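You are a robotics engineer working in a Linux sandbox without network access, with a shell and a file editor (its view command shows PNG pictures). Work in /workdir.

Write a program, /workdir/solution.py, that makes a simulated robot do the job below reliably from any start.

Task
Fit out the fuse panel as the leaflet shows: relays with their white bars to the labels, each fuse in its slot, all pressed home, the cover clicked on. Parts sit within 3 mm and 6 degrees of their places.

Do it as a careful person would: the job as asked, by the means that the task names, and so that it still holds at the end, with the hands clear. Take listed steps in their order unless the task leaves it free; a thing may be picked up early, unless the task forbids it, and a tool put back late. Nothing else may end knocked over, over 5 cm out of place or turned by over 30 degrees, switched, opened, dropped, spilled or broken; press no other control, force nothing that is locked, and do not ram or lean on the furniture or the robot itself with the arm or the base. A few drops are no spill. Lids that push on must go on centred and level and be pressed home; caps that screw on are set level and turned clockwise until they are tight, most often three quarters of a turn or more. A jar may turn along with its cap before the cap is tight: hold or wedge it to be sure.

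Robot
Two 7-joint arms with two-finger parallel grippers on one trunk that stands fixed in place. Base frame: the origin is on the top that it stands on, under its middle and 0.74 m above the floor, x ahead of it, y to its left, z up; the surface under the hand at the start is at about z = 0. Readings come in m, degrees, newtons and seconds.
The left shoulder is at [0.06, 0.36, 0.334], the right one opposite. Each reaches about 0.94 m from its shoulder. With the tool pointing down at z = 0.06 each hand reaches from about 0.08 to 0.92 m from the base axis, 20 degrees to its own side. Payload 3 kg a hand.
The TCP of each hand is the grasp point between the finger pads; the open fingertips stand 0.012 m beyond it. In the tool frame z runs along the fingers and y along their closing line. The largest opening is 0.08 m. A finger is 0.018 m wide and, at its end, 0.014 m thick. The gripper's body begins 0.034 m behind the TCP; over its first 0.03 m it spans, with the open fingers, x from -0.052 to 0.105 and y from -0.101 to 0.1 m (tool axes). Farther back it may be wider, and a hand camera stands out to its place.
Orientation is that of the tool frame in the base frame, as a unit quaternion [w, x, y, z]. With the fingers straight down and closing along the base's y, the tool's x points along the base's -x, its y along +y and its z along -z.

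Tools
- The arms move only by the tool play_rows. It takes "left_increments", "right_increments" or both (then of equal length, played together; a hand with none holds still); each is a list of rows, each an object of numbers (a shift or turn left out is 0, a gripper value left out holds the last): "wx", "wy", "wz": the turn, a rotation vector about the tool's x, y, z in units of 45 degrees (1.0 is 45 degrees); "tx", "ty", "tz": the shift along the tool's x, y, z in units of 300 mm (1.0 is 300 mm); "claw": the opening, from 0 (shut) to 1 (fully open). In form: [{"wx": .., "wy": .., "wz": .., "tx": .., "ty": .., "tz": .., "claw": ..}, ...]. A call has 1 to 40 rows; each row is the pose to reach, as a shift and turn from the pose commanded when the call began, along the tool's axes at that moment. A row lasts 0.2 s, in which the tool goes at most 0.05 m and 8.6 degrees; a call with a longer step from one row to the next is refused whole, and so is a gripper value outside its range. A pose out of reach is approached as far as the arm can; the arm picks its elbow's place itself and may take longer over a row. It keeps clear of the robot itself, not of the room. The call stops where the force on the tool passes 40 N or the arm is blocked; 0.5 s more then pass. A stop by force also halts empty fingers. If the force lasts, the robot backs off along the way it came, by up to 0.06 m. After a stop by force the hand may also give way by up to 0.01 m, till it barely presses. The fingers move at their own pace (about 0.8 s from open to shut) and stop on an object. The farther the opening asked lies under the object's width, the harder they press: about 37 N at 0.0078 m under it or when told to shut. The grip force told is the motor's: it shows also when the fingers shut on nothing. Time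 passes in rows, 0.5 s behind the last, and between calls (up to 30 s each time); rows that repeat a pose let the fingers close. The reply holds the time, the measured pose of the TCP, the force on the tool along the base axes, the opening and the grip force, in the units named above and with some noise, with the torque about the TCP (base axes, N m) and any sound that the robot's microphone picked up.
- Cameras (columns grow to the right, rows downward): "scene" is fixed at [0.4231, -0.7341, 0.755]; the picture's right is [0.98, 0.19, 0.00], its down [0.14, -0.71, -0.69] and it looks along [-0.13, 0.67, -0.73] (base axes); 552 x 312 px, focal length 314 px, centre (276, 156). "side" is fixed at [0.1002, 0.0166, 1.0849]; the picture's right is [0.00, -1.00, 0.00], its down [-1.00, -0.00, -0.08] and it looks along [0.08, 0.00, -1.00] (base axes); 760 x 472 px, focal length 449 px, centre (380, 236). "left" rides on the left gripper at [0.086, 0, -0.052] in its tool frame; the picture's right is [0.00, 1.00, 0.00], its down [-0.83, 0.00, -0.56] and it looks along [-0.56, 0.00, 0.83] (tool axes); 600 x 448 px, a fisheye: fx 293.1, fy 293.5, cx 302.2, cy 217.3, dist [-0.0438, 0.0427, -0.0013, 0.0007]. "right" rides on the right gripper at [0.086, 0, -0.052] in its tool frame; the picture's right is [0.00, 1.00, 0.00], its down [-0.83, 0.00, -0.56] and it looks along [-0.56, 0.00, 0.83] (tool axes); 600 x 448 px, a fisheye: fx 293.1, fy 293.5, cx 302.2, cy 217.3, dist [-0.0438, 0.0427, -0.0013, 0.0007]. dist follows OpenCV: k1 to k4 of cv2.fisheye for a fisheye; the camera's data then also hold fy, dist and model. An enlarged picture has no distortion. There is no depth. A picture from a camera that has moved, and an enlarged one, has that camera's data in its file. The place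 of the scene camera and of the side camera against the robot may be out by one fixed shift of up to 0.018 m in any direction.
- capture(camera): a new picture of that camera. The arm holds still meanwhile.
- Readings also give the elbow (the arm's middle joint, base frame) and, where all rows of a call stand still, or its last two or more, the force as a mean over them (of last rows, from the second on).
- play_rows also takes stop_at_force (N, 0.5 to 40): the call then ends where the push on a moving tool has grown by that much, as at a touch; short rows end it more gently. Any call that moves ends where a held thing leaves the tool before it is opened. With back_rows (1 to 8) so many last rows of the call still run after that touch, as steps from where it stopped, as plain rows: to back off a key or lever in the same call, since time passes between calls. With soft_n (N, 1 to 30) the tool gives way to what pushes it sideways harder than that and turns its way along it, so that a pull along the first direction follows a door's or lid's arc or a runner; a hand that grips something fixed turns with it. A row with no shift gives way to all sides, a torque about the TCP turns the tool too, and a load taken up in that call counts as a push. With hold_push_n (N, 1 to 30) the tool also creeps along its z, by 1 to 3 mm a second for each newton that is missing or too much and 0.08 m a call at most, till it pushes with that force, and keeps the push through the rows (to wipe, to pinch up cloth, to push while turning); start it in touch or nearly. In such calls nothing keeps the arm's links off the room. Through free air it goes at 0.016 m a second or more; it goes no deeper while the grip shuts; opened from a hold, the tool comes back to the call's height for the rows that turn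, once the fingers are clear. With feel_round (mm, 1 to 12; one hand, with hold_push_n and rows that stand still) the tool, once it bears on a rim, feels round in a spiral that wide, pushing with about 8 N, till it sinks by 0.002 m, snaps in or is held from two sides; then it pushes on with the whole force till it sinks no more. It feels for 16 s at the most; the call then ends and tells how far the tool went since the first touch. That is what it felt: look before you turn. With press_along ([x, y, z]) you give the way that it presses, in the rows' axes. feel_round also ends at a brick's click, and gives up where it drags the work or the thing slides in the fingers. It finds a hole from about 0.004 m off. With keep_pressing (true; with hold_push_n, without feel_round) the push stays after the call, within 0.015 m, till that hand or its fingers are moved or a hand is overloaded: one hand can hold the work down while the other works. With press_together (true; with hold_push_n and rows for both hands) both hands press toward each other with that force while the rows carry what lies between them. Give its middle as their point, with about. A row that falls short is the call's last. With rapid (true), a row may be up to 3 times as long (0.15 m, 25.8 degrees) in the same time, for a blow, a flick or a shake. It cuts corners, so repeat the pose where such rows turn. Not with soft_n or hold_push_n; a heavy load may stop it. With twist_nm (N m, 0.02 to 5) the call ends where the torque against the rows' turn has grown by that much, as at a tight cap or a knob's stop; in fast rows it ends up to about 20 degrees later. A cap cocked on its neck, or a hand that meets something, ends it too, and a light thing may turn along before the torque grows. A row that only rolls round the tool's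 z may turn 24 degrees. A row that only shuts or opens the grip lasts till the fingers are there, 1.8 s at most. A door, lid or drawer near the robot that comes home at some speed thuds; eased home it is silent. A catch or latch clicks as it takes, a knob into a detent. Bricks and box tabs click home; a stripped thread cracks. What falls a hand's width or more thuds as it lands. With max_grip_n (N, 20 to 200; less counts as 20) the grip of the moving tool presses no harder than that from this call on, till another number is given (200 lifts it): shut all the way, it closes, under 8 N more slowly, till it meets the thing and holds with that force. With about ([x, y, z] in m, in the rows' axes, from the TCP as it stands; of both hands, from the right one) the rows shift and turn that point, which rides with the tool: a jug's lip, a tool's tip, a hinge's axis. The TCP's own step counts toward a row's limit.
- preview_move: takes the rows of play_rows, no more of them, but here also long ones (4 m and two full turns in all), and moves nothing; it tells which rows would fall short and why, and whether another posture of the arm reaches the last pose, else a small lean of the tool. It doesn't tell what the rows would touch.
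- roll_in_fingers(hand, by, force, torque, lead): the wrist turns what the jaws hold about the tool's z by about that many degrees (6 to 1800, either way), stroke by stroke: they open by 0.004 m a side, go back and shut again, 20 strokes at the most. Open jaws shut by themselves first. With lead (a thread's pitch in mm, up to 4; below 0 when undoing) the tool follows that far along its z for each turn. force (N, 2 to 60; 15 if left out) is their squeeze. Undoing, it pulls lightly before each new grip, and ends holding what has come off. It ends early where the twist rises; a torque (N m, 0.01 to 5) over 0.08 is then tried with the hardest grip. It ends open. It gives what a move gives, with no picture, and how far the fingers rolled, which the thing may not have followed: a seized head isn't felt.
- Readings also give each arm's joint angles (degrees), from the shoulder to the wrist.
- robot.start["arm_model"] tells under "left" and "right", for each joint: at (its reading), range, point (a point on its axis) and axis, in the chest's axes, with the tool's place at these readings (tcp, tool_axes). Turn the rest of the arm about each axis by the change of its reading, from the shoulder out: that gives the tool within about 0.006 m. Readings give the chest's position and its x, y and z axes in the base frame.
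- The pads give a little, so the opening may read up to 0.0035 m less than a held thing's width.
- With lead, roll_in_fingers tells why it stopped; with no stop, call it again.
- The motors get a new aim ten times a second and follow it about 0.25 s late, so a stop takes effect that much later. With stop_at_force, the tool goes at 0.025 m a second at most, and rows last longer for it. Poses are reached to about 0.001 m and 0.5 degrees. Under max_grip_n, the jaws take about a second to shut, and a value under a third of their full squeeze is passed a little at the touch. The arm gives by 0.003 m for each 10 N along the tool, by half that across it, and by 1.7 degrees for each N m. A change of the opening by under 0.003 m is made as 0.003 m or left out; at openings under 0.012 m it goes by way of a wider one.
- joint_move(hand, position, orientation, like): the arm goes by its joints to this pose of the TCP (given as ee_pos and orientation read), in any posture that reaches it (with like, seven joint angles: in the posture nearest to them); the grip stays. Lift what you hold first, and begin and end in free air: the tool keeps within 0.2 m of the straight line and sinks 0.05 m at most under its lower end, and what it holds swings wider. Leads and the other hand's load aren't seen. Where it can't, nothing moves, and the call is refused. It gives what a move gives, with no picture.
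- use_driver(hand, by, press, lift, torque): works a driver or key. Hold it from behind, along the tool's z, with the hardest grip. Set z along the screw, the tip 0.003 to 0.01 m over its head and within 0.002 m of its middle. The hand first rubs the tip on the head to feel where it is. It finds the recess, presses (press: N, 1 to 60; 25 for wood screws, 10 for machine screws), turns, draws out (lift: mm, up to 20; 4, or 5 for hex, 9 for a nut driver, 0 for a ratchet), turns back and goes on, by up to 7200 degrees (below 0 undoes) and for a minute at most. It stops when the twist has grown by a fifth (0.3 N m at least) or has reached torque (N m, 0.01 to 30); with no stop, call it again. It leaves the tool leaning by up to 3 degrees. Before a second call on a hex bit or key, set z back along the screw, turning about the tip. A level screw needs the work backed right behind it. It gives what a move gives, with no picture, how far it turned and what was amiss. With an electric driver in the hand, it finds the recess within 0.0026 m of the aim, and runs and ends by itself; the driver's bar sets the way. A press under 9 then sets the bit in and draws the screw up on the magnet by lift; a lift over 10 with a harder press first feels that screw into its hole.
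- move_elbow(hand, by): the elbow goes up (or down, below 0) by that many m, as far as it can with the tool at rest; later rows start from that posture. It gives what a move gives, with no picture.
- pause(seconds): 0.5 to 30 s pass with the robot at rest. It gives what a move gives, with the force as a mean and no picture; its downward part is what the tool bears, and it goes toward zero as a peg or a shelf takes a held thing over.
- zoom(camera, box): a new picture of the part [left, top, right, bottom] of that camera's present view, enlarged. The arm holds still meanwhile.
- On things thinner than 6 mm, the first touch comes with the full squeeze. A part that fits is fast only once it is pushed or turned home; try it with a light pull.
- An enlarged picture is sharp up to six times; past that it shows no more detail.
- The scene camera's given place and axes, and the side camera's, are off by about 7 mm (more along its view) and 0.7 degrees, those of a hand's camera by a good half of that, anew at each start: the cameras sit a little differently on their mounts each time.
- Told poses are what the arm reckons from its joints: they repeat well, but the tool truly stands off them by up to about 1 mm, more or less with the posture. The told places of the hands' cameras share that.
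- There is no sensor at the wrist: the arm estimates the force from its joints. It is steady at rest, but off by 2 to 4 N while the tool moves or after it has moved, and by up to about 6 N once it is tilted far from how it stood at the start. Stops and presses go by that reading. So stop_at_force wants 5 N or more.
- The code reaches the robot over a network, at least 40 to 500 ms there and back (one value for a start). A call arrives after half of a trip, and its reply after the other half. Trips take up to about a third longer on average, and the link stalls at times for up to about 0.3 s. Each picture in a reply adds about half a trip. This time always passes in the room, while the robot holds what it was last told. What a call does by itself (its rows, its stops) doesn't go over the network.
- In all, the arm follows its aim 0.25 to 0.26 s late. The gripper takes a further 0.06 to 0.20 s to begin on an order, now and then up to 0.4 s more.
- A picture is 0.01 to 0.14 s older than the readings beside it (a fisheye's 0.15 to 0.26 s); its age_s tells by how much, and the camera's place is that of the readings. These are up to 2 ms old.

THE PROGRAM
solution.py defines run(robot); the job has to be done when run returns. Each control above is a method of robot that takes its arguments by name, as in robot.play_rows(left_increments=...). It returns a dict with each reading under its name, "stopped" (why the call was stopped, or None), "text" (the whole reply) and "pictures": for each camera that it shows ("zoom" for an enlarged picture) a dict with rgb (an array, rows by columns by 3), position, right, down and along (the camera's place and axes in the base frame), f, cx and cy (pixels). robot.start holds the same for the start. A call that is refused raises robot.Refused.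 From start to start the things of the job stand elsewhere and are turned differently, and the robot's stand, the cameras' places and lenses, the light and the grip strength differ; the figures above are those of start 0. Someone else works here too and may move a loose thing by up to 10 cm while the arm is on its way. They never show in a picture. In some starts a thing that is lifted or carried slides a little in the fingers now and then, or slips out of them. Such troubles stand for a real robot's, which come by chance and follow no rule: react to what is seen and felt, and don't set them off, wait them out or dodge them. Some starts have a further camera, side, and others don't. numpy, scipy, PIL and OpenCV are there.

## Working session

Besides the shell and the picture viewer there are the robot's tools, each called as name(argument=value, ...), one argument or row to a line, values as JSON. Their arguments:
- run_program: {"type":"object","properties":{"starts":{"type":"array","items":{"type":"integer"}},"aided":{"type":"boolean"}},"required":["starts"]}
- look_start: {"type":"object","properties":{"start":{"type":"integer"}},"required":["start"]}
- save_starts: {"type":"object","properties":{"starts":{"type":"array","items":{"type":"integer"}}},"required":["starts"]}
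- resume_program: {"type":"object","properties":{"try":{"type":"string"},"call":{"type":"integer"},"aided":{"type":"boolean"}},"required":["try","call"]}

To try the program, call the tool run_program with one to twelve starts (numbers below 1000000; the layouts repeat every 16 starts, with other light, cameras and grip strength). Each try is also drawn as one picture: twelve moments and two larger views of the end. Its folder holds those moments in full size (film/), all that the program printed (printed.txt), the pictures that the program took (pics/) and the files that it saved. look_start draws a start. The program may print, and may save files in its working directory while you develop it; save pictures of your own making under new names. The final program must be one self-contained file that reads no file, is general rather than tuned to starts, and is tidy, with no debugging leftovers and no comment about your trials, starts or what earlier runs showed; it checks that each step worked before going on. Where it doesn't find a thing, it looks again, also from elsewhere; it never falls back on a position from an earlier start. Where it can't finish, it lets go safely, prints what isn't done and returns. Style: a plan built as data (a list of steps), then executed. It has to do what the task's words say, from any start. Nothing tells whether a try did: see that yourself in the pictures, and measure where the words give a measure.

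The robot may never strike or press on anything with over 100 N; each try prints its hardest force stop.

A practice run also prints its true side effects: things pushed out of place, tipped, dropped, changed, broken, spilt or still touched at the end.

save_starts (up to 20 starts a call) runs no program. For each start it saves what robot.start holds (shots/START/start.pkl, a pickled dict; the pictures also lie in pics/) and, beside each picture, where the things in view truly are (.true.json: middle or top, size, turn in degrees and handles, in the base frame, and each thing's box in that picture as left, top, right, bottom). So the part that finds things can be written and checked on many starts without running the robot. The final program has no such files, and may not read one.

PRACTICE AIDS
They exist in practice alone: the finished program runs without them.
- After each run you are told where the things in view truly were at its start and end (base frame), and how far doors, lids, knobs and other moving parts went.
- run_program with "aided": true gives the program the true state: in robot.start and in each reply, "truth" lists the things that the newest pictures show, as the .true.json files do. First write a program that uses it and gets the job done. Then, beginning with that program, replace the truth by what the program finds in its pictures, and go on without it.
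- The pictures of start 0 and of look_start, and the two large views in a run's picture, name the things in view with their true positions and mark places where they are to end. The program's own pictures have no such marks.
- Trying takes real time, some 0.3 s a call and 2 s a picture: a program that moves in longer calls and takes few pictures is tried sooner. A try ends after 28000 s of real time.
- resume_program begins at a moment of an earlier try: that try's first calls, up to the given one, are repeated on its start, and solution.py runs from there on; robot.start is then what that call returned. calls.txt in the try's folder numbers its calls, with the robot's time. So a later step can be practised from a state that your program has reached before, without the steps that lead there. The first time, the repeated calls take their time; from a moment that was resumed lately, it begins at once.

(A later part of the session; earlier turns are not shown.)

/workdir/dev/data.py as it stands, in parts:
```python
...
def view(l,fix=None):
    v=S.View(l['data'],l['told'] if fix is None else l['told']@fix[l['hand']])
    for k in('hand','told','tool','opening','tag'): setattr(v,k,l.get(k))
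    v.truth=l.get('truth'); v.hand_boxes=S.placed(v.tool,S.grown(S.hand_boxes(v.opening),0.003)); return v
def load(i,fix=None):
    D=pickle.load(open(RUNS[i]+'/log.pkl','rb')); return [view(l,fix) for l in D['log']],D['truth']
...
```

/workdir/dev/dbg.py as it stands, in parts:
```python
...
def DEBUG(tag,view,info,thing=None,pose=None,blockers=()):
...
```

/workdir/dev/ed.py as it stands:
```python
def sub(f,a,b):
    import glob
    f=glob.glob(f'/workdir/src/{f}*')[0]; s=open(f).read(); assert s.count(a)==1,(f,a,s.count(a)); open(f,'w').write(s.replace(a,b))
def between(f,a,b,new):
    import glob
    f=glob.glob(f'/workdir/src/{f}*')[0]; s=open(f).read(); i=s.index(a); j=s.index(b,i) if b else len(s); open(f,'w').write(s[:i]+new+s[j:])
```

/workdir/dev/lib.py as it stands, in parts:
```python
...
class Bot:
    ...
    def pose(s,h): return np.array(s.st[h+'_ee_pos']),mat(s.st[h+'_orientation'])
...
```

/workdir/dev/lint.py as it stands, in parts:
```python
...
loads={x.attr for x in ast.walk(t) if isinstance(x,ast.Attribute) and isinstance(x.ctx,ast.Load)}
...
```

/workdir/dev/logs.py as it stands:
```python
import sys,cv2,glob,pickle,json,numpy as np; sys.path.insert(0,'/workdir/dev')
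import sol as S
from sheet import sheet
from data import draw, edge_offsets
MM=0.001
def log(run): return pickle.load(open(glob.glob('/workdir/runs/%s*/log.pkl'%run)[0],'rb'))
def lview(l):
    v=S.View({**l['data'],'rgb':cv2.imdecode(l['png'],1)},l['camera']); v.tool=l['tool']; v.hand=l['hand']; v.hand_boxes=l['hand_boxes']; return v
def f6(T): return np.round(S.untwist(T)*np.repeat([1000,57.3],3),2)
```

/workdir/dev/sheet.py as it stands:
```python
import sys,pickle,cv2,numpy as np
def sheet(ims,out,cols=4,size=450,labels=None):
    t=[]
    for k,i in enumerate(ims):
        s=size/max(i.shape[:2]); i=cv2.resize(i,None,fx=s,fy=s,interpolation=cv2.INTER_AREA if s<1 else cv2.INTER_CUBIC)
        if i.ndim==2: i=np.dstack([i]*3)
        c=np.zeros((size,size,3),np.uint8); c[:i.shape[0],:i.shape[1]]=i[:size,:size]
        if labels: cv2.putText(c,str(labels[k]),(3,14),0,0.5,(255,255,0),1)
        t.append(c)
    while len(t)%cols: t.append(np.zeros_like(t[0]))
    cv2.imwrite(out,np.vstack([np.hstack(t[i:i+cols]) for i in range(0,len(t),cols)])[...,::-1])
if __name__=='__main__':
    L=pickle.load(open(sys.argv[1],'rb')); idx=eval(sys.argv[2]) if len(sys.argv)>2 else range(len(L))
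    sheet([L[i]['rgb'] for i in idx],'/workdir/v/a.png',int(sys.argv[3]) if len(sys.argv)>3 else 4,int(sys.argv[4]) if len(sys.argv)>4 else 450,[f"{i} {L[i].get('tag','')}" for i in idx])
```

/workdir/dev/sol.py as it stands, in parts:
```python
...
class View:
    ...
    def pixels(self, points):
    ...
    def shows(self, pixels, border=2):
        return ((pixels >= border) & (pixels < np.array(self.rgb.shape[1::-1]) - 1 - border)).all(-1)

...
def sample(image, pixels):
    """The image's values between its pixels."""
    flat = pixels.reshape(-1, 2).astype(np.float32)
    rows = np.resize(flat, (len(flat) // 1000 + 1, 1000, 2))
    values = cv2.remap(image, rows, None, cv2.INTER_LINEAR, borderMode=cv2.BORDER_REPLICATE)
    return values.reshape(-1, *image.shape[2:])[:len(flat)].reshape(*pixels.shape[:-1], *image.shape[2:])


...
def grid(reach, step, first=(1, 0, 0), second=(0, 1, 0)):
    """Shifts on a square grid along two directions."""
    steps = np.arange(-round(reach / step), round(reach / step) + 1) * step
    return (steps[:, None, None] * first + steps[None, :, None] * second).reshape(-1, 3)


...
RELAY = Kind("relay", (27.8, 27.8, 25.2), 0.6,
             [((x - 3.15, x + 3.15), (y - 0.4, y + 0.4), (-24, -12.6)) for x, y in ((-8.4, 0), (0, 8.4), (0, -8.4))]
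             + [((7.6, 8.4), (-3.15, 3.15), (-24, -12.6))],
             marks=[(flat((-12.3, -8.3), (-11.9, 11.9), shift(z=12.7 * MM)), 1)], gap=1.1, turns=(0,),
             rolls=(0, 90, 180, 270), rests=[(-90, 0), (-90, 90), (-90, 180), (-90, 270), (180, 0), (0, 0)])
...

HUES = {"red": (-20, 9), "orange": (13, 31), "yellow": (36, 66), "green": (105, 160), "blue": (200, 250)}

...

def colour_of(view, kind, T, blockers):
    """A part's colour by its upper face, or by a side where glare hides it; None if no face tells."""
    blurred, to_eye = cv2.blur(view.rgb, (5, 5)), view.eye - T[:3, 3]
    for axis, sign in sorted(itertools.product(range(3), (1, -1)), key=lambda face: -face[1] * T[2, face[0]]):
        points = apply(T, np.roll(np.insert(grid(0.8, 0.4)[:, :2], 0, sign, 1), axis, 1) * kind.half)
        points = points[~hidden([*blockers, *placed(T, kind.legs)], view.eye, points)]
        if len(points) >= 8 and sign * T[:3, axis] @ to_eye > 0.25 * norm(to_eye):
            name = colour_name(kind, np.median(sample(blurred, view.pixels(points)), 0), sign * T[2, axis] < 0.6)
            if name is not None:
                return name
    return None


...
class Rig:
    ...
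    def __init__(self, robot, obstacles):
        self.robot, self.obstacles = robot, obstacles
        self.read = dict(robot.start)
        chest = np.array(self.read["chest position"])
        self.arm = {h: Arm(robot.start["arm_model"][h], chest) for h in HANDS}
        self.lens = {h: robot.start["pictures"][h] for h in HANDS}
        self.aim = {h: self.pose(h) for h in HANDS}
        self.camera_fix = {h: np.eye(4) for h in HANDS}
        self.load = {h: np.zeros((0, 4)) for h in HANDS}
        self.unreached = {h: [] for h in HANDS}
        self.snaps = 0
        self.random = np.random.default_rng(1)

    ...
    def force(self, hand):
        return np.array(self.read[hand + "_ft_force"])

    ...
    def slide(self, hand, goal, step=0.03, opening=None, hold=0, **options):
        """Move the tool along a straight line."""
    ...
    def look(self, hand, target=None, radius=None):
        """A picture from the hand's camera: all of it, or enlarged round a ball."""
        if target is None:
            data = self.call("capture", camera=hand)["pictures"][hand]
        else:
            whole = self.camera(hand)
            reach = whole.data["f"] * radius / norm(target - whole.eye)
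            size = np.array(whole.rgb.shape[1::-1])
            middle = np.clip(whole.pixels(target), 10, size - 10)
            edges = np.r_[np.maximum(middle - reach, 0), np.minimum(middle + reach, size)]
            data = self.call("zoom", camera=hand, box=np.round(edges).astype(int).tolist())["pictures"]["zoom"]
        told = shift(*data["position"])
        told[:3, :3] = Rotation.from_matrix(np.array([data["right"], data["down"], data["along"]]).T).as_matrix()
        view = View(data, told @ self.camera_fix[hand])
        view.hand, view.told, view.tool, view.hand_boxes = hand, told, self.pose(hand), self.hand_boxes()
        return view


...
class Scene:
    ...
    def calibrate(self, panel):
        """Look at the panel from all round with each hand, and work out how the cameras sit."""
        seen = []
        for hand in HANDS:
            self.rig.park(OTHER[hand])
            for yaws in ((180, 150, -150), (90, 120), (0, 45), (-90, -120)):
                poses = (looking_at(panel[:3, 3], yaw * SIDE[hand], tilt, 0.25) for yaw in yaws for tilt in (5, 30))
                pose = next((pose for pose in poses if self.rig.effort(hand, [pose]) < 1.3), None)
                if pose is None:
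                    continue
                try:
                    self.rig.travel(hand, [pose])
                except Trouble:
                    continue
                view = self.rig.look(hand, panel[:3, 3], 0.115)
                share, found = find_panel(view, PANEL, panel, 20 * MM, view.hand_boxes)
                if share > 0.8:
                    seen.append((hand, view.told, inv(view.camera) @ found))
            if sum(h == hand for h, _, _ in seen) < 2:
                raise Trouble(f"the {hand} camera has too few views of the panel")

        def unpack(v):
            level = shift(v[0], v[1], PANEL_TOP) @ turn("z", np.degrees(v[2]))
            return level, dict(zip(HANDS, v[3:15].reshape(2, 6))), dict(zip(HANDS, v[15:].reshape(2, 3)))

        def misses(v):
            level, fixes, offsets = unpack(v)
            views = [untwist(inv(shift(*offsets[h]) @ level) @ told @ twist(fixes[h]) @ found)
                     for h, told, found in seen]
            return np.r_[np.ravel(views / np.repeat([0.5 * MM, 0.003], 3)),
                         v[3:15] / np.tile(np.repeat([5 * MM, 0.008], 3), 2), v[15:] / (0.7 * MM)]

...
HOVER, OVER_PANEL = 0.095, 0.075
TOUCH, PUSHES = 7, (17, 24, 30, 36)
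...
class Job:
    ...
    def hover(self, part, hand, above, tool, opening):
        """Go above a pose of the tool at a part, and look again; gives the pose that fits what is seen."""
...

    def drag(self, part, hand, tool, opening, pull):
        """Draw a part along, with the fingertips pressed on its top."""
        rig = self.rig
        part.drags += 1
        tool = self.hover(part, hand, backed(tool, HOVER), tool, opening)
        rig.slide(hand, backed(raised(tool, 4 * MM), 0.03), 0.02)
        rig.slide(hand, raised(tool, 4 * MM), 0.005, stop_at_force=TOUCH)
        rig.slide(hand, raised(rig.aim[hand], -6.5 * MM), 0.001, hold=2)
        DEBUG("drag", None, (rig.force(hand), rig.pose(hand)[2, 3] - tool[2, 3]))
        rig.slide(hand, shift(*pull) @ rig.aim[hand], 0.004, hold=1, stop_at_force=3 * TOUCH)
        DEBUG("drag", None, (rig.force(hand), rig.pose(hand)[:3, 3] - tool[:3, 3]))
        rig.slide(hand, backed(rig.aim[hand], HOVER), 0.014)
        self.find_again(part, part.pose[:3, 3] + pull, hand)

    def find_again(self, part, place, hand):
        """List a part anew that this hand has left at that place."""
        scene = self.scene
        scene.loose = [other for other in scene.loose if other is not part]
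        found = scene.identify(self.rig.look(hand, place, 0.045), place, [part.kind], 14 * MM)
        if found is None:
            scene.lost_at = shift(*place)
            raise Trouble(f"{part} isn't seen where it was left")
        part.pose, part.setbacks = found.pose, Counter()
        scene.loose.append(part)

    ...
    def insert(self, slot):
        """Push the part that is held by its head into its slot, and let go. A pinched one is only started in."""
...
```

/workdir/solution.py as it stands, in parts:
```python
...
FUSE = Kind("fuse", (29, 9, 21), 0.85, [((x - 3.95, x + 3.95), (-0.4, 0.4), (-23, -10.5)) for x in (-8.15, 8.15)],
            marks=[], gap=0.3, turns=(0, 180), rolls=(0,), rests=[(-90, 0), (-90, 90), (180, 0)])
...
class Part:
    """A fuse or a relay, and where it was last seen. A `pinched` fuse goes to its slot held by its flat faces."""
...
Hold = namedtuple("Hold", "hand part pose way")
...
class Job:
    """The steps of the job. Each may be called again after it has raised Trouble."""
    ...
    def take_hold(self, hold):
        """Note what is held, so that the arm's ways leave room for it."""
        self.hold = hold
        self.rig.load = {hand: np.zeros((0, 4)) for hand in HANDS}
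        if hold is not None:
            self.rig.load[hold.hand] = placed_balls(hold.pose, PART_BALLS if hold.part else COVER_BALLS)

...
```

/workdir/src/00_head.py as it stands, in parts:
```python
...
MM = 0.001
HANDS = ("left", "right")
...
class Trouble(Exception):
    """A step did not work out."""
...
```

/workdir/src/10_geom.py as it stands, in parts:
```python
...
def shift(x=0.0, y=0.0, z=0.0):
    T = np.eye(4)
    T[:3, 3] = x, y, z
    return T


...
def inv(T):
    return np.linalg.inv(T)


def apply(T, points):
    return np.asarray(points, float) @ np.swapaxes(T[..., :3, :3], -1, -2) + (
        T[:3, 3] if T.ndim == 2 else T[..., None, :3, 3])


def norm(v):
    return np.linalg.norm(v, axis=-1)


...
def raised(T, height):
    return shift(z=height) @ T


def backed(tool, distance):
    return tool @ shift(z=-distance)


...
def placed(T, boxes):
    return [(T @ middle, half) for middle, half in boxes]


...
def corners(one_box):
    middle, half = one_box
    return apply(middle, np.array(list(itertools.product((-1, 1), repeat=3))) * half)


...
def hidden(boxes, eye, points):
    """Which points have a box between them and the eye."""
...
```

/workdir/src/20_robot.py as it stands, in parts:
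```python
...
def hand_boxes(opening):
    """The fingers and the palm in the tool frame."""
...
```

View /workdir/v/a.png

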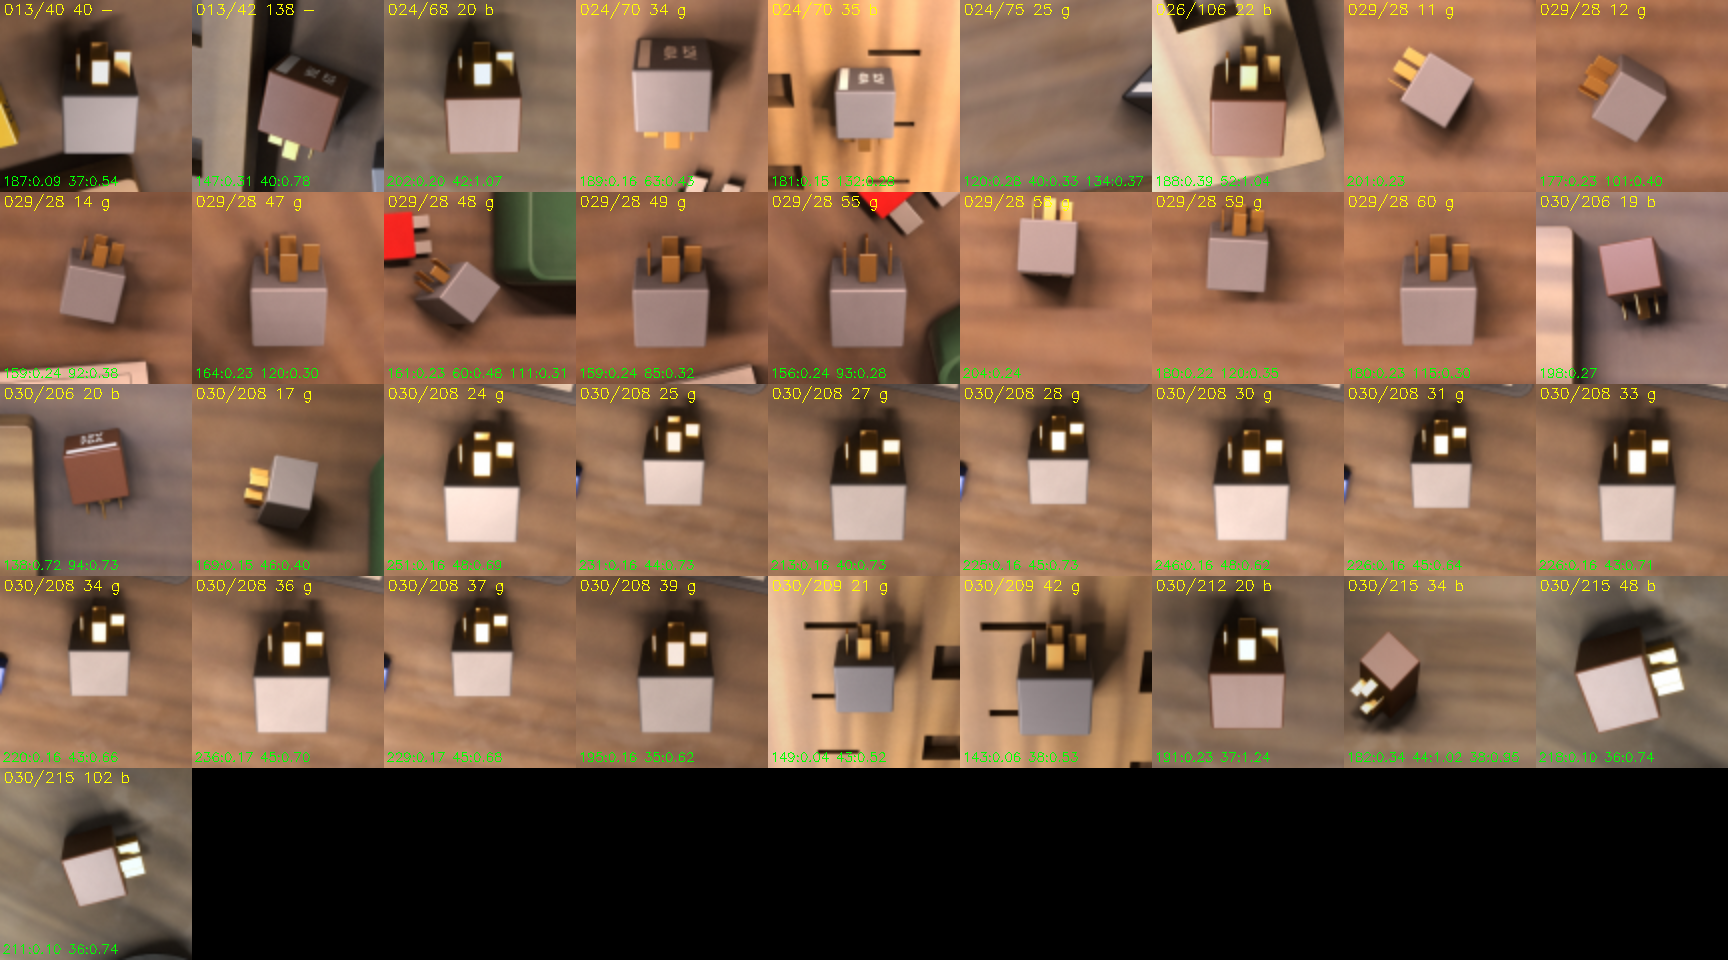

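```bash
cd /workdir/dev && cat > t_col2.py <<'E'
from logs import *
import itertools,re
rows=[]
for f in sorted(glob.glob('/workdir/runs/*/log.pkl')):
    run=f.split('/')[-2]
    if run<'013': continue
    L=pickle.load(open(f,'rb'))
    if not len(L) or not isinstance(L[0],dict): continue
    tint={'left':[],'right':[]}
    for l in L:
        if l['tag'] in('panel','find_panel') and 'blockers' in l:
            v=lview(l); p=S.apply(l['pose'],S.grid(0.09,0.005)*[0.5,1,1]); p=p[~S.hidden(l['blockers'],v.eye,p)]; px=v.pixels(p); px=px[v.shows(px)]
            if len(px)>30:
                c=np.median(S.sample(cv2.blur(v.rgb,(5,5)).astype(np.float32),px),0); tint[l['hand']].append(np.r_[c/c.mean(),c.mean()])
    print(run,*['%s n%d R/B %.2f±%.2f lev %d-%d'%(h[0],len(t),np.median(np.log(np.array(t)[:,0]/np.array(t)[:,2])),np.std(np.log(np.array(t)[:,0]/np.array(t)[:,2])),min(x[3] for x in t),max(x[3] for x in t)) for h,t in tint.items() if t]) if run>'029' else 0
    tint={h:np.median(t,0)[:3] for h,t in tint.items() if t}
    last={}
    known=[]
    for i,l in enumerate(L):
        if l.get('kind') not in('relay','fuse') or 'blockers' not in l or l['tag'] not in('identify','hover') or l['hand'] not in tint: continue
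        T=l['pose']
        if l['tag']=='identify':
            c=l['info'].rstrip(')').split(', ')[-1]
            sh=max([0]+[float(x) for x in re.findall(r'\((-?[\d.]+), [fr]\)',l['info'])])
            if sh<0.6: continue
            if c!='None': known.append((T[:3,3],c))
        else:
            if float(l['info'][1:].split(',')[0])<0.6: continue
        v=lview(l); blurred=cv2.blur(v.rgb,(5,5)); to_eye=v.eye-T[:3,3]; kind=S.RELAY if l['kind']=='relay' else S.FUSE; faces=[]
        for axis,sign in sorted(itertools.product(range(3),(1,-1)),key=lambda face:-face[1]*T[2,face[0]]):
            p=S.apply(T,np.roll(np.insert(S.grid(0.8,0.4)[:,:2],0,sign,1),axis,1)*kind.half)
            p=p[~S.hidden([*l['blockers'],*S.placed(T,kind.legs)],v.eye,p)]
            if len(p)>=8 and sign*T[:3,axis]@to_eye>0.25*S.norm(to_eye):
                faces.append((sign*T[2,axis]<0.6,np.median(S.sample(blurred,v.pixels(p)),0),axis,sign))
        rows.append([run,i,l['tag'],T[:3,3],faces,tint[l['hand']],cv2.resize(v.rgb,(96,96),interpolation=cv2.INTER_AREA),l['kind']])
    for r in rows:
        if r[0]==run:
            cs=[c for p,c in known if S.norm(p-r[3])<0.008]
            r.append(max(set(cs),key=cs.count) if cs and (r[3][2]<0.02 or len(set(cs))==1) else None)
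pickle.dump(rows,open('col2.pkl','wb')); print(len(rows))
E
OMP_NUM_THREADS=1 python3 t_col2.py; cat > t_col3.py <<'E'
import pickle,numpy as np,cv2,colorsys
R=pickle.load(open('col2.pkl','rb'))
W,H=800,560
im=np.full((2*H,2*W,3),255,np.uint8)
for j in range(2):
    for v in np.arange(-0.4,1.41,0.2):
        y=int(H-(v+0.4)/1.9*H-10); cv2.line(im,(j*W,y),(j*W+W-20,y),(220,220,220)); cv2.putText(im,'%.1f'%v,(j*W,y),0,0.4,(0,0,0))
    for x in range(0,256,25):
        X=j*W+int(x*3); cv2.line(im,(X,0),(X,H-10),(220,220,220)); cv2.putText(im,str(x),(X,H-2),0,0.4,(0,0,0))
    cv2.putText(im,('top','side')[j]+' R/B balanced',(j*W+300,20),0,0.7,(0,0,0))
    cv2.putText(im,('fuse hue raw','fuse hue balanced')[j],(j*W+300,H+20),0,0.7,(0,0,0))
    for h in range(-20,81,10):
        X=j*W+int((h+30)*7); cv2.line(im,(X,H+30),(X,2*H-10),(220,220,220)); cv2.putText(im,str(h),(X,2*H-2),0,0.4,(0,0,0))
for r in R:
    for side,c,_,_ in r[4]:
        if r[7]=='relay':
            c=c/r[5]
            col={'grey':(255,0,0),'brown':(0,0,255)}.get(r[-1],(0,160,0))
            v=np.log((c[0]+6)/(c[2]+6)); p=(int(side)*W+int(c[0]*3),int(H-(v+0.4)/1.9*H-10))
            cv2.circle(im,p,2,col,-1) if r[2]=='identify' else cv2.drawMarker(im,p,col,cv2.MARKER_TILTED_CROSS,7)
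        else:
            for j,cc in enumerate((c,c/r[5])):
                h,s,_=colorsys.rgb_to_hsv(*cc); h=(h*360+60)%360-60
                if h<80:
                    p=(j*W+int((h+30)*7),int(2*H-10-s*(H-50))); col={'red':(0,0,255),'orange':(0,128,255),'yellow':(0,190,190)}.get(r[-1],(0,0,0))
                    cv2.circle(im,p,2,col,-1) if not side else cv2.drawMarker(im,p,col,cv2.MARKER_TILTED_CROSS,7)
cv2.imwrite('/workdir/v/a.png',im)
E
python3 t_col3.py
```

```text
029_start12 l n6 R/B 0.01±0.00 lev 75-135 r n6 R/B -0.04±0.01 lev 81-133
029_start28 l n7 R/B 0.14±0.01 lev 57-127 r n6 R/B 0.30±0.02 lev 65-120
030_start205 l n10 R/B -0.05±0.01 lev 61-137 r n2 R/B -0.02±0.00 lev 117-124
030_start206 l n10 R/B -0.10±0.01 lev 70-151 r n2 R/B -0.15±0.01 lev 85-135
030_start207 l n9 R/B 0.03±0.01 lev 70-175 r n1 R/B 0.08±0.00 lev 109-109
030_start208 l n9 R/B 0.19±0.01 lev 75-168 r n3 R/B 0.05±0.00 lev 72-123
030_start209 l n9 R/B 0.07±0.00 lev 67-137 r n3 R/B 0.08±0.01 lev 59-118
030_start210 l n10 R/B -0.09±0.01 lev 50-118 r n2 R/B -0.08±0.00 lev 89-104
030_start211 l n11 R/B -0.03±0.01 lev 59-126 r n1 R/B -0.07±0.00 lev 121-121
030_start212 l n11 R/B 0.05±0.01 lev 59-139 r n1 R/B -0.01±0.00 lev 117-117
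030_start213 l n9 R/B -0.04±0.01 lev 80-160 r n3 R/B -0.10±0.00 lev 65-136
030_start214 l n11 R/B -0.02±0.01 lev 61-137 r n1 R/B 0.01±0.00 lev 120-120
030_start215 l n11 R/B 0.03±0.00 lev 55-127 r n1 R/B -0.13±0.00 lev 118-118
030_start216 l n10 R/B 0.02±0.01 lev 58-120 r n2 R/B 0.06±0.01 lev 77-114
1621
```

View /workdir/v/a.png

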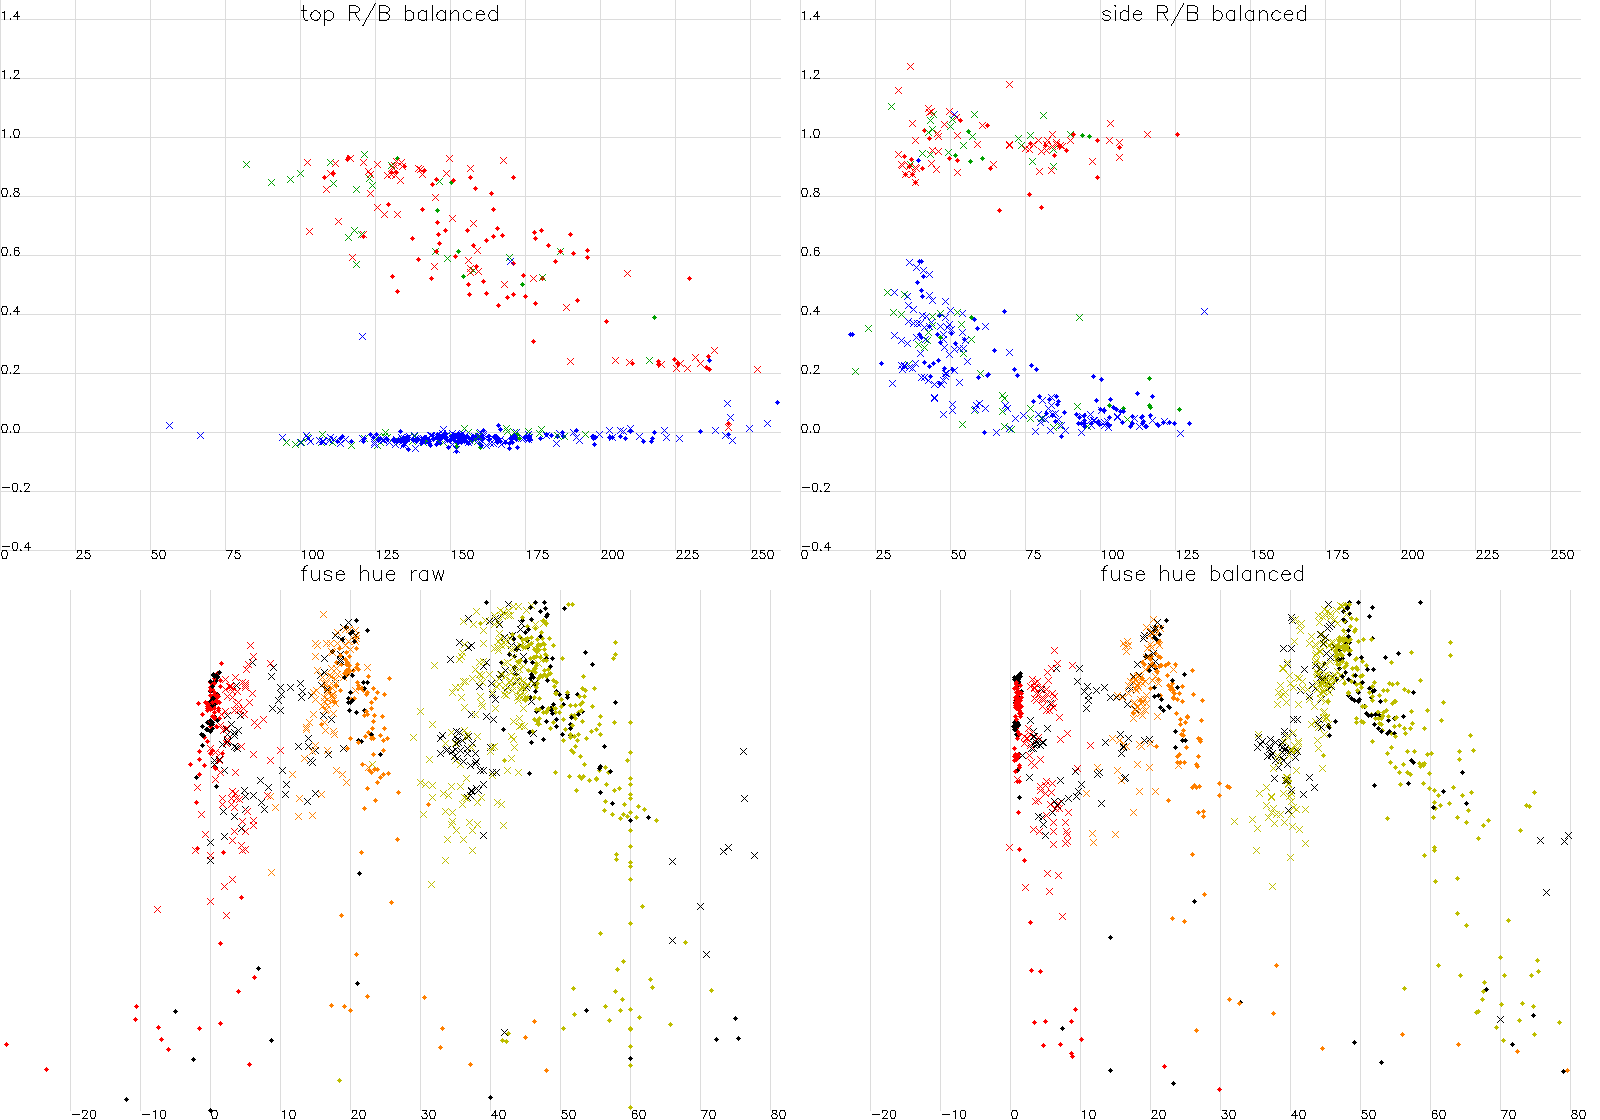

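```bash
cd /workdir/dev && cat ed.py; python3 - <<'E'
import pickle,numpy as np,colorsys
R=pickle.load(open('col2.pkl','rb'))
for name in('red','orange','yellow','green','blue'):
  for sd in (0,1):
    hs=[]
    for r in R:
        if r[7]=='fuse' and r[-1]==name:
            for side,c,_,_ in r[4]:
                h,s,_=colorsys.rgb_to_hsv(*(c/r[5])); h=(h*360+60)%360-60
                if s>0.45 and side==sd: hs.append(h)
    print(name,sd,len(hs),np.percentile(hs,[0,1,10,90,99,100]).round())
E
grep -n "colour_name\|HUES" *.py | grep -v "^sol.py\|^final.py" | head; sed -n 1,80p fake.py
```

```text
def sub(f,a,b):
    import glob
    f=glob.glob(f'/workdir/src/{f}*')[0]; s=open(f).read(); assert s.count(a)==1,(f,a,s.count(a)); open(f,'w').write(s.replace(a,b))
def between(f,a,b,new):
    import glob
    f=glob.glob(f'/workdir/src/{f}*')[0]; s=open(f).read(); i=s.index(a); j=s.index(b,i) if b else len(s); open(f,'w').write(s[:i]+new+s[j:])
red 0 86 [1. 1. 1. 1. 2. 2.]
red 1 75 [-0.  1.  3.  8. 10. 11.]
orange 0 81 [18. 18. 20. 27. 31. 31.]
orange 1 81 [11. 12. 16. 21. 23. 24.]
yellow 0 182 [45. 46. 47. 63. 74. 75.]
yellow 1 170 [32. 35. 38. 46. 48. 48.]
green 0 208 [122. 126. 129. 132. 132. 132.]
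green 1 140 [ 81.  85.  93. 126. 129. 131.]
blue 0 176 [212. 215. 219. 223. 224. 225.]
blue 1 91 [215. 216. 224. 230. 235. 236.]
"""Kinematic stand-in: runs the job's planning on a layout's true poses."""
import sys,pickle,time,traceback; sys.path.insert(0,'/workdir/dev')
import numpy as np, sol as S
from world import world
from layouts import layout
from scipy.spatial.transform import Rotation
MM=0.001
class Refused(Exception): pass
class Fake:
    Refused=Refused
    def __init__(s,i):
        s.start=pickle.load(open(f'/workdir/shots/{i}/start.pkl','rb')); chest=np.array(s.start['chest position'])
        s.arm={h:S.Arm(s.start['arm_model'][h],chest) for h in S.HANDS}
        s.q={h:np.radians(s.start[h+'_joint angles']) for h in S.HANDS}; s.open={h:0.08 for h in S.HANDS}
        s.T={h:s.arm[h].chain(s.q[h][None])[2][0] for h in S.HANDS}; s.n=0; s.nj=0; s.short=0
    def reply(s,text=''):
        r={'stopped':None,'text':text}; s.n+=1
        for h in S.HANDS:
            r[h+'_ee_pos']=s.T[h][:3,3].tolist(); r[h+'_orientation']=np.roll(Rotation.from_matrix(s.T[h][:3,:3]).as_quat(),1).tolist()
            r[h+'_joint angles']=np.degrees(s.q[h]).tolist(); r[h+'_opening']=s.open[h]; r[h+'_ft_force']=[0,0,0]
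        return r
    def joint_move(s,hand,position,orientation,like):
        T=S.shift(*position); T[:3,:3]=Rotation.from_quat(np.roll(orientation,-1)).as_matrix(); s.T[hand]=T; s.q[hand]=np.radians(like); s.nj+=1; return s.reply()
    def preview_move(s,**k): return s.reply('every row is in reach')
    def pause(s,**k): return s.reply()
    def play_rows(s,**k):
        for h in S.HANDS:
            rows=k.get(h+'_increments')
            if not rows: continue
            T0=s.T[h]; prev=np.zeros(6)
            for j,r in enumerate(rows):
                v=np.array([r[a] for a in('tx','ty','tz','wx','wy','wz')])*([0.3]*3+[np.pi/4]*3)
                assert S.norm(v[:3]-prev[:3])<0.05 and S.norm(v[3:]-prev[3:])<np.radians(8.6); prev=v
                if j%4==0 or j==len(rows)-1: q,ok=s.arm[h].solve(T0@S.twist(v),s.q[h][None],80); s.q[h]=q[0]
            if not ok[0]: s.short+=1; s.out.append('SHORT:%s:%s:%s'%(h,'>'.join(f.name for f in traceback.extract_stack()[-6:-4]),np.degrees(s.q[h]).round().astype(int).tolist()))
            s.T[h]=T0@S.twist(v)
            if 'claw' in r: s.open[h]=r['claw']*0.08 or s.width()
        return s.reply('snap')
def play(i,verbose=False):
    parts,fixed,full,P,H=world(i); L=layout(i); R=Fake(i); out=R.out=[]; J=[None]
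    def DEBUG(tag,view,info,thing=None,*a):
        if tag=='step': J[0]=thing
        if tag in('restage','direct'): out.append(f"{'R' if tag=='restage' else ''}{info[0][4:7]}{info[0].split()[2][0]}{info[1][0].upper()}{info[2]:.1f}"+(f'@{info[3]:.0f}' if 'cov' in info[0] else f'({S.norm(info[3])*100:.0f}cm,vs{info[4] or 99:.1f}{"o" if info[5] else ""})' if 'DRA' in info[0] else ''))
        if tag=='took' and J[0].hold.part.pinched: out.append('PINCH%s'%np.round(J[0].rig.pose(S.OTHER[J[0].hold.hand])[:3,0],1))
        if tag=='trouble':
            out.append('!!'+info); pickle.dump((R.q,R.T),open(f'/tmp/fake{i}.pkl','wb'))
            if verbose or sum(o.startswith('!!') for o in out)>4: raise SystemExit
    S.DEBUG=DEBUG
    R.width=lambda: 0.0175 if len(J[0].scene.seated)==11 or J[0].hold and J[0].hold.part is None else 0.0085 if J[0].hold and J[0].hold.part.pinched else 0.0283
    def survey(self):
        sc=self.scene; sc.panel=P; sc.holder=H; c=L['cover']; sc.cover=S.shift(*c['centre'][:2],0.043)@S.turn('z',c['yaw'])
        n=len(S.PANEL_BOXES)+len(S.HOLDER.boxes)+2; sc.surroundings=S.placed(S.shift(*P[:2,3]),S.ROOM_ROUND_PANEL)+fixed[n:n+2]; sc.loose=parts
        for kind,colour in sc.missing(): sc.loose.append(S.Part(kind,kind.resting(H[:3,3]+[0.15,0.16,0],0,kind.rests[0]),colour))
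        for h in S.HANDS: self.rig.park(h)
    S.PLAN[1]=S.PLAN[1]._replace(action=survey)
    S.Rig.look=lambda *a:None
    S.Scene.look_again=lambda *a:True
    S.Scene.part_in_hand=lambda s,h,k,held:held
    S.Scene.part_on_offer=lambda s,h,k,pose:(pose,np.eye(4))
    S.Scene.slot_seen=lambda s,h,slot,c:s.panel@slot
    S.Scene.height_in_slot=lambda *a:0
    S.Scene.cover_near=lambda s,v,T:T
    S.Scene.close_ups=lambda s,*a:iter([None])
    S.Scene.cover_over_panel=lambda s,h,held:(held,s.panel)
    if not hasattr(S.Job,'_let'):
        S.Job._let=S.Job.let_go
        def let(self): self.scene.last=self.rig.pose(self.hold.hand)@self.hold.pose; S.Job._let(self)
        S.Job.let_go=let
        S.Job._drag=S.Job.drag
        def drag(self,part,hand,tool,op,pull): self.scene.last=S.shift(*pull)@part.pose; S.Job._drag(self,part,hand,tool,op,pull)
        S.Job.drag=drag
    def identify(s,view,place,kinds,reach):
        T=s.last; k=kinds[0]; return S.Part(k,k.resting(T[:3,3],s.level_at(T[:3,3]),S.turn('z',S.heading(T[:3,2])-90)@k.rests[0]),None)
    S.Scene.identify=identify
    t0=time.time(); S.print=lambda *a:None
    try: S.run(R)
    except SystemExit: pass
    print(i,' '.join(out),'| calls',R.n,'jm',R.nj,'short',R.short,'%.0fs'%(time.time()-t0),flush=True)
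    return J[0]
if __name__=='__main__':
```

```bash
cd /workdir/dev && python3 - <<'E'
from ed import *
between('35','HUES = {','def colour_of','''HUES = {"red": (-20, 8), "orange": (14, 31), "yellow": (35, 72), "green": (95, 160), "blue": (200, 250)}


def colour_name(kind, rgb, tint, is_side):
    """The name of a face's colour, or None. Glare pales a face; a side mirrors the table and so looks warmer."""
    red, green, blue = rgb / tint
    if kind is RELAY:
        warmth, (cold, warm) = np.log((red + 6) / (blue + 6)), (0.5, 0.72) if is_side else (0.08, 0.17)
        return None if rgb.max() > 235 else "brown" if warmth > warm else "grey" if warmth < cold else None
    hue, saturation, _ = colorsys.rgb_to_hsv(red, green, blue)
    hue = (hue * 360 + 60) % 360 - 60
    return next((name for name, (low, high) in HUES.items() if low < hue < high and saturation > 0.45), None)


''')
sub('35','''            name = colour_name(kind, np.median(sample(blurred, view.pixels(points)), 0), sign * T[2, axis] < 0.6)
''','''            rgb = np.median(sample(blurred, view.pixels(points)), 0)
            name = colour_name(kind, rgb, view.tint, sign * T[2, axis] < 0.6)
''')
sub('35','''HUES = {''','''def tint_of(view, panel):
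    """The camera's colour cast, by the panel's grey top."""
    pixels = view.pixels(apply(panel, grid(0.09, 0.005) * [0.5, 1, 1]))
    rgb = np.median(sample(cv2.blur(view.rgb.astype(np.float32), (5, 5)), pixels[view.shows(pixels)]), 0)
    return rgb / rgb.mean()


HUES = {''')
sub('40','''        self.load = {h''','''        self.tint = {h: np.ones(3) for h in HANDS}
        self.load = {h''')
sub('40','''self.pose(hand), self.hand_boxes()
        return view''','''self.pose(hand), self.hand_boxes()
        view.tint = self.tint[hand]
        return view''')
sub('50','''and work out how the cameras sit."""
        seen = []
        for hand in HANDS:
''','''and work out how the cameras sit and see colours."""
        seen = []
        for hand in HANDS:
            tints = []
''')
sub('50','''inv(view.camera) @ found))
            if sum(h == hand for h, _, _ in seen) < 2:
                raise Trouble(f"the {hand} camera has too few views of the panel")
''','''inv(view.camera) @ found))
                    tints.append(tint_of(view, found))
            if len(tints) < 2:
                raise Trouble(f"the {hand} camera has too few views of the panel")
            self.rig.tint[hand] = np.median(tints, 0)
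            DEBUG("tint", None, (hand, *tints))
''')
between('60','    def drag(self','    def find_again','''    def drag(self, part, hand, tool, opening, pull):
        """Feel for a part's top, and draw it along with the fingertips pressed on it."""
        rig = self.rig
        part.drags += 1
        tool = self.hover(part, hand, backed(tool, HOVER), tool, opening)
        to_middle = np.ptp(apply(part.pose, corners(part.kind.body))[:, 2]) / 2
        rig.slide(hand, backed(raised(tool, 4 * MM), 0.03), 0.02)
        if not rig.slide(hand, raised(tool, 4 * MM), 0.005, stop_at_force=TOUCH)["stopped"]:
            rig.slide(hand, raised(tool, -to_middle), 0.0015, stop_at_force=TOUCH)
        rig.slide(hand, raised(rig.aim[hand], (rig.pose(hand) - rig.aim[hand])[2, 3] - 2.5 * MM), 0.001, hold=2)
        DEBUG("drag", None, (rig.force(hand), rig.pose(hand)[2, 3] - tool[2, 3]))
        rig.slide(hand, shift(*pull) @ rig.aim[hand], 0.004, hold=1, stop_at_force=3 * TOUCH)
        DEBUG("drag", None, (rig.force(hand), rig.pose(hand)[:3, 3] - tool[:3, 3]))
        rig.slide(hand, backed(rig.aim[hand], HOVER), 0.014)
        try:
            self.find_again(part, part.pose[:3, 3] + pull, hand)
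        except Trouble:
            rig.unreached[hand].append(tool)
            raise

''')
E
ls -laS e_*.py | head -30; cat build.py; grep -l "_SNAP\|calls.pkl" *.py
```

```text
-rw-r--r-- 1 agent agent 2607 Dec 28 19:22 e_drag.py
-rw-r--r-- 1 agent agent 2164 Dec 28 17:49 e_ref.py
-rw-r--r-- 1 agent agent 1269 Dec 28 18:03 e_prev.py
-rw-r--r-- 1 agent agent  987 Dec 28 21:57 e_push.py
-rw-r--r-- 1 agent agent  910 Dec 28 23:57 e_y.py
import glob,sys,re
def source(upto='99'): return ''.join(open(f).read() for f in sorted(glob.glob('/workdir/src/*.py')) if f.split('/')[-1][:2]<=upto)
def final(): return ''.join(l for l in source().splitlines(True) if not l.lstrip().startswith('DEBUG('))
if __name__=='__main__':
    open('/workdir/dev/sol.py','w').write(source()); open('/workdir/dev/final.py','w').write(final())
    if len(sys.argv)>1: open('/workdir/solution.py','w').write(final() if sys.argv[1]=='final' else source()+'\n'+open(sys.argv[1]).read())
dbg.py
replay.py
t_calls.py
t_cramp.py
t_give.py
t_ref.py
```

```bash
cd /workdir/dev && cat e_push.py; cat replay.py | head -30; python3 - <<'E'
import pickle
C,SN=pickle.load(open('/workdir/runs/030_start207/calls.pkl','rb'))
for s in SN:
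    if 590<s['call']<645: print(s['call'],s['info'],[(p[0],p[1],p[2][:3,3].round(3).tolist()) for p in s['loose']],len(s['seated']),s['hold'] is None)
E
sed -n 626,634p ../runs/030_start207/calls.txt | cut -c1-120
```

```text
def DEBUG(*a): pass
def run(robot):
    robot.start.setdefault('pictures',{}); robot.start['pictures']={'left':None,'right':None}
    rig=Rig(robot,lambda:[]); hand='left'
    rig.call('pause',seconds=0.5); rig.aim[hand]=rig.pose(hand); home=raised(rig.pose(hand),-15*MM)
    def show(tag,r): print(tag,rig.force(hand),rig.read[hand+'_moment'],(untwist(inv(home)@rig.pose(hand))[3:]*57.3).round(2),((rig.pose(hand)-home)[:3,3]*1000).round(1),rig.snaps,r['stopped'],flush=True)
    show('free',rig.read)
    u=np.array([0.06,0.36,0])-home[:3,3]*[1,1,0]; u/=norm(u); print(u)
    for side in (0,1,2,3,4):
        show('b6 side %d'%side,rig.slide(hand,shift(*u*side*MM)@raised(home,-4*MM),0.002,hold=3))
    rig.slide(hand,raised(home,15*MM),0.004,hold=2)
    for beyond in (2,4,6,8,10,12,14,16):
        show('slant %d'%beyond,rig.slide(hand,shift(*u*0.2*(beyond+5)*MM)@raised(home,-beyond*MM),0.002,hold=3))
        if rig.snaps: break
    rig.slide(hand,raised(home,15*MM),0.004,hold=2)
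import sys,pickle,glob; sys.path.insert(0,'/workdir/dev')
import numpy as np, sol as S
from collections import Counter
class Refused(Exception): pass
class Stub:
    Refused=Refused
    def __init__(s,start): s.start=start; s.asked=[]
    def joint_move(s,**a): s.asked.append(a); raise Refused('stub')
    def play_rows(s,**a): raise Refused('stub rows')
def load(run): return pickle.load(open(glob.glob('/workdir/runs/%s/calls.pkl'%run)[0],'rb'))
def restore(run,sn):
    n=int(run.split('start')[-1]); R=Stub(pickle.load(open(f'/workdir/shots/{n%16}/start.pkl','rb')))
    S.DEBUG=lambda *a:None
    J=S.Job(R); sc=J.scene; J.rig.read=dict(sn['read']); J.rig.aim=dict(sn['aim']); J.rig.camera_fix=sn['fix']
    for k in('panel','holder','cover','surroundings','clutter'): setattr(sc,k,sn[k])
    def P(p):
        x=S.Part({'fuse':S.FUSE,'relay':S.RELAY}[p[0]],p[2],p[1]); x.setbacks=Counter(p[3]); x.home=p[4]; return x
    sc.loose=[P(p) for p in sn['loose']]; sc.seated=[P(p) for p in sn['seated']]
    if sn['hold']: h=sn['hold']; J.take_hold(S.Hold(h[0],h[1] and P(h[1]),h[2],h[3]))
    return J,R
597 fit the green fuse [('fuse', 'blue', [0.528, 0.105, 0.004]), ('fuse', 'green', [0.567, 0.064, 0.015])] 9 True
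624 fit the green fuse: the green fuse isn't seen where it was left [('fuse', 'blue', [0.348, 0.08, 0.023])] 9 True
639 fit the green fuse: the green fuse isn't seen where it was left [('fuse', 'blue', [0.348, 0.08, 0.023])] 9 True
626 1556.2 s joint_move
627 1558.7 s joint_move
628 1560.9 s joint_move
629 1561.5 s capture
630 1566.5 s zoom
631 1598.7 s joint_move
632 1600.4 s play_rows
633 1600.8 s zoom
634 1603.1 s play_rows
```

```bash
cd /workdir/dev && cat > mkresume.py <<'E'
"""python3 mkresume.py RUN CALL : solution.py that goes on from the snapshot at that call"""
import sys,pickle,base64,zlib,os,numpy as np
run,call=sys.argv[1],int(sys.argv[2]); d='/workdir/runs/'+run
C,SN=pickle.load(open(d+'/calls.pkl','rb')); sn=[s for s in SN if s['call']==call][-1]
L=pickle.load(open(d+'/log.pkl','rb')); lens={l['hand']:l['data'] for l in L if l['tag']=='overview'}
st=pickle.load(open('/workdir/shots/%d/start.pkl'%(int(run.split('start')[-1])%16),'rb'))
step=sum(1 for s in SN if s['call']<=call and ':' not in s['info'])-1
blob=base64.b64encode(zlib.compress(pickle.dumps((sn,lens,st['arm_model'],st['chest position'],step)))).decode()
open('/tmp/e_resume.py','w').write(open('/workdir/dev/dbg.py').read()+'''
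import base64 as _b, zlib as _z
_sn,_lens,_am,_chest,_step=_pickle.loads(_z.decompress(_b.b64decode(%r)))
_init=Job.__init__
def _resumed(self,robot):
    robot.start.update({**_sn['read'],'arm_model':_am,'chest position':_chest,'pictures':{h:{**l,'rgb':np.zeros((448,600,3),np.uint8)} for h,l in _lens.items()}})
    _init(self,robot); sc=self.scene; self.rig.aim=dict(_sn['aim']); self.rig.camera_fix=_sn['fix']; self.rig.unreached=_sn['unreached']
    for k in('panel','holder','cover','surroundings','clutter','lost_at'): setattr(sc,k,_sn[k])
    def P(p):
        x=Part({'fuse':FUSE,'relay':RELAY}[p[0]],p[2],p[1]); x.setbacks=Counter(p[3]); x.home=p[4]; return x
    sc.loose=[P(p) for p in _sn['loose']]; sc.seated=[P(p) for p in _sn['seated']]
    if _sn['hold']: h=_sn['hold']; self.take_hold(Hold(h[0],h[1] and P(h[1]),h[2],h[3]))
Job.__init__=_resumed
PLAN=PLAN[_step:]
'''%blob)
os.system('cd /workdir && python3 dev/build.py /tmp/e_resume.py'); print('step',step,sn['info'])
E
python3 mkresume.py 030_start207 624; python3 lint.py
```

```text
step 12 fit the green fuse: the green fuse isn't seen where it was left
unused def run
unused def __str__
write-only set() 2196 lines
```

resume_program(
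  try="030_start207",
  call=624,
  aided=true,
)

```text
start 207: the program ran to its end; ended at 1898 s after 135 calls; force stops 0; side effects: none; picture: runs/031_start207/film.png
truly, at the start (base frame, m): blue fuse middle [0.53, 0.099, 0.004], turned -84.0 degrees; green fuse middle [0.401, -0.185, 0.004], turned 156.0 degrees; yellow fuse middle [0.196, 0.189, 0.004], turned 42.0 degrees; red fuse middle [0.204, -0.283, 0.004], turned 124.0 degrees; orange fuse middle [0.475, 0.157, 0.004], turned -3.0 degrees; yellow fuse middle [0.215, -0.099, 0.004], turned -61.0 degrees; blue fuse middle [0.435, -0.114, 0.004], turned 176.0 degrees; green fuse middle [0.319, -0.335, 0.004], turned 46.0 degrees; grey relay middle [0.384, -0.042, 0.014], turned -75.0 degrees; grey relay middle [0.2, -0.006, 0.014], turned 113.0 degrees; brown relay middle [0.405, 0.191, 0.014], turned 174.0 degrees; clear fuse panel cover middle [0.218, -0.533, 0.03], turned 22.0 degrees; fuse panel leaflet middle [0.664, -0.139, 0.133], turned -91.0 degrees; wooden fuse holder middle [0.335, 0.08, 0.009], turned -90.0 degrees
truly, at the end (base frame, m): blue fuse middle [0.288, -0.09, 0.038], turned -90.0 degrees; green fuse middle [0.288, -0.251, 0.038], turned -90.0 degrees; yellow fuse middle [0.288, -0.204, 0.038], turned -90.0 degrees; red fuse middle [0.288, -0.158, 0.038], turned -90.0 degrees; orange fuse middle [0.288, -0.181, 0.038], turned 90.0 degrees; yellow fuse middle [0.288, -0.135, 0.039], turned -90.0 degrees; blue fuse middle [0.288, -0.228, 0.038], turned -90.0 degrees; green fuse middle [0.288, -0.112, 0.038], turned -90.0 degrees; grey relay middle [0.341, -0.17, 0.042], turned -90.0 degrees; grey relay middle [0.341, -0.11, 0.042], turned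 -90.0 degrees; brown relay middle [0.341, -0.23, 0.042], turned -90.0 degrees; clear fuse panel cover middle [0.31, -0.17, 0.055], turned 90.0 degrees; new paper filter middle [0.285, 0.8, 0.028], turned -90.0 degrees
fit the green fuse: the green fuse isn't seen where it was left
The panel is fitted out and closed.
real 2067
```

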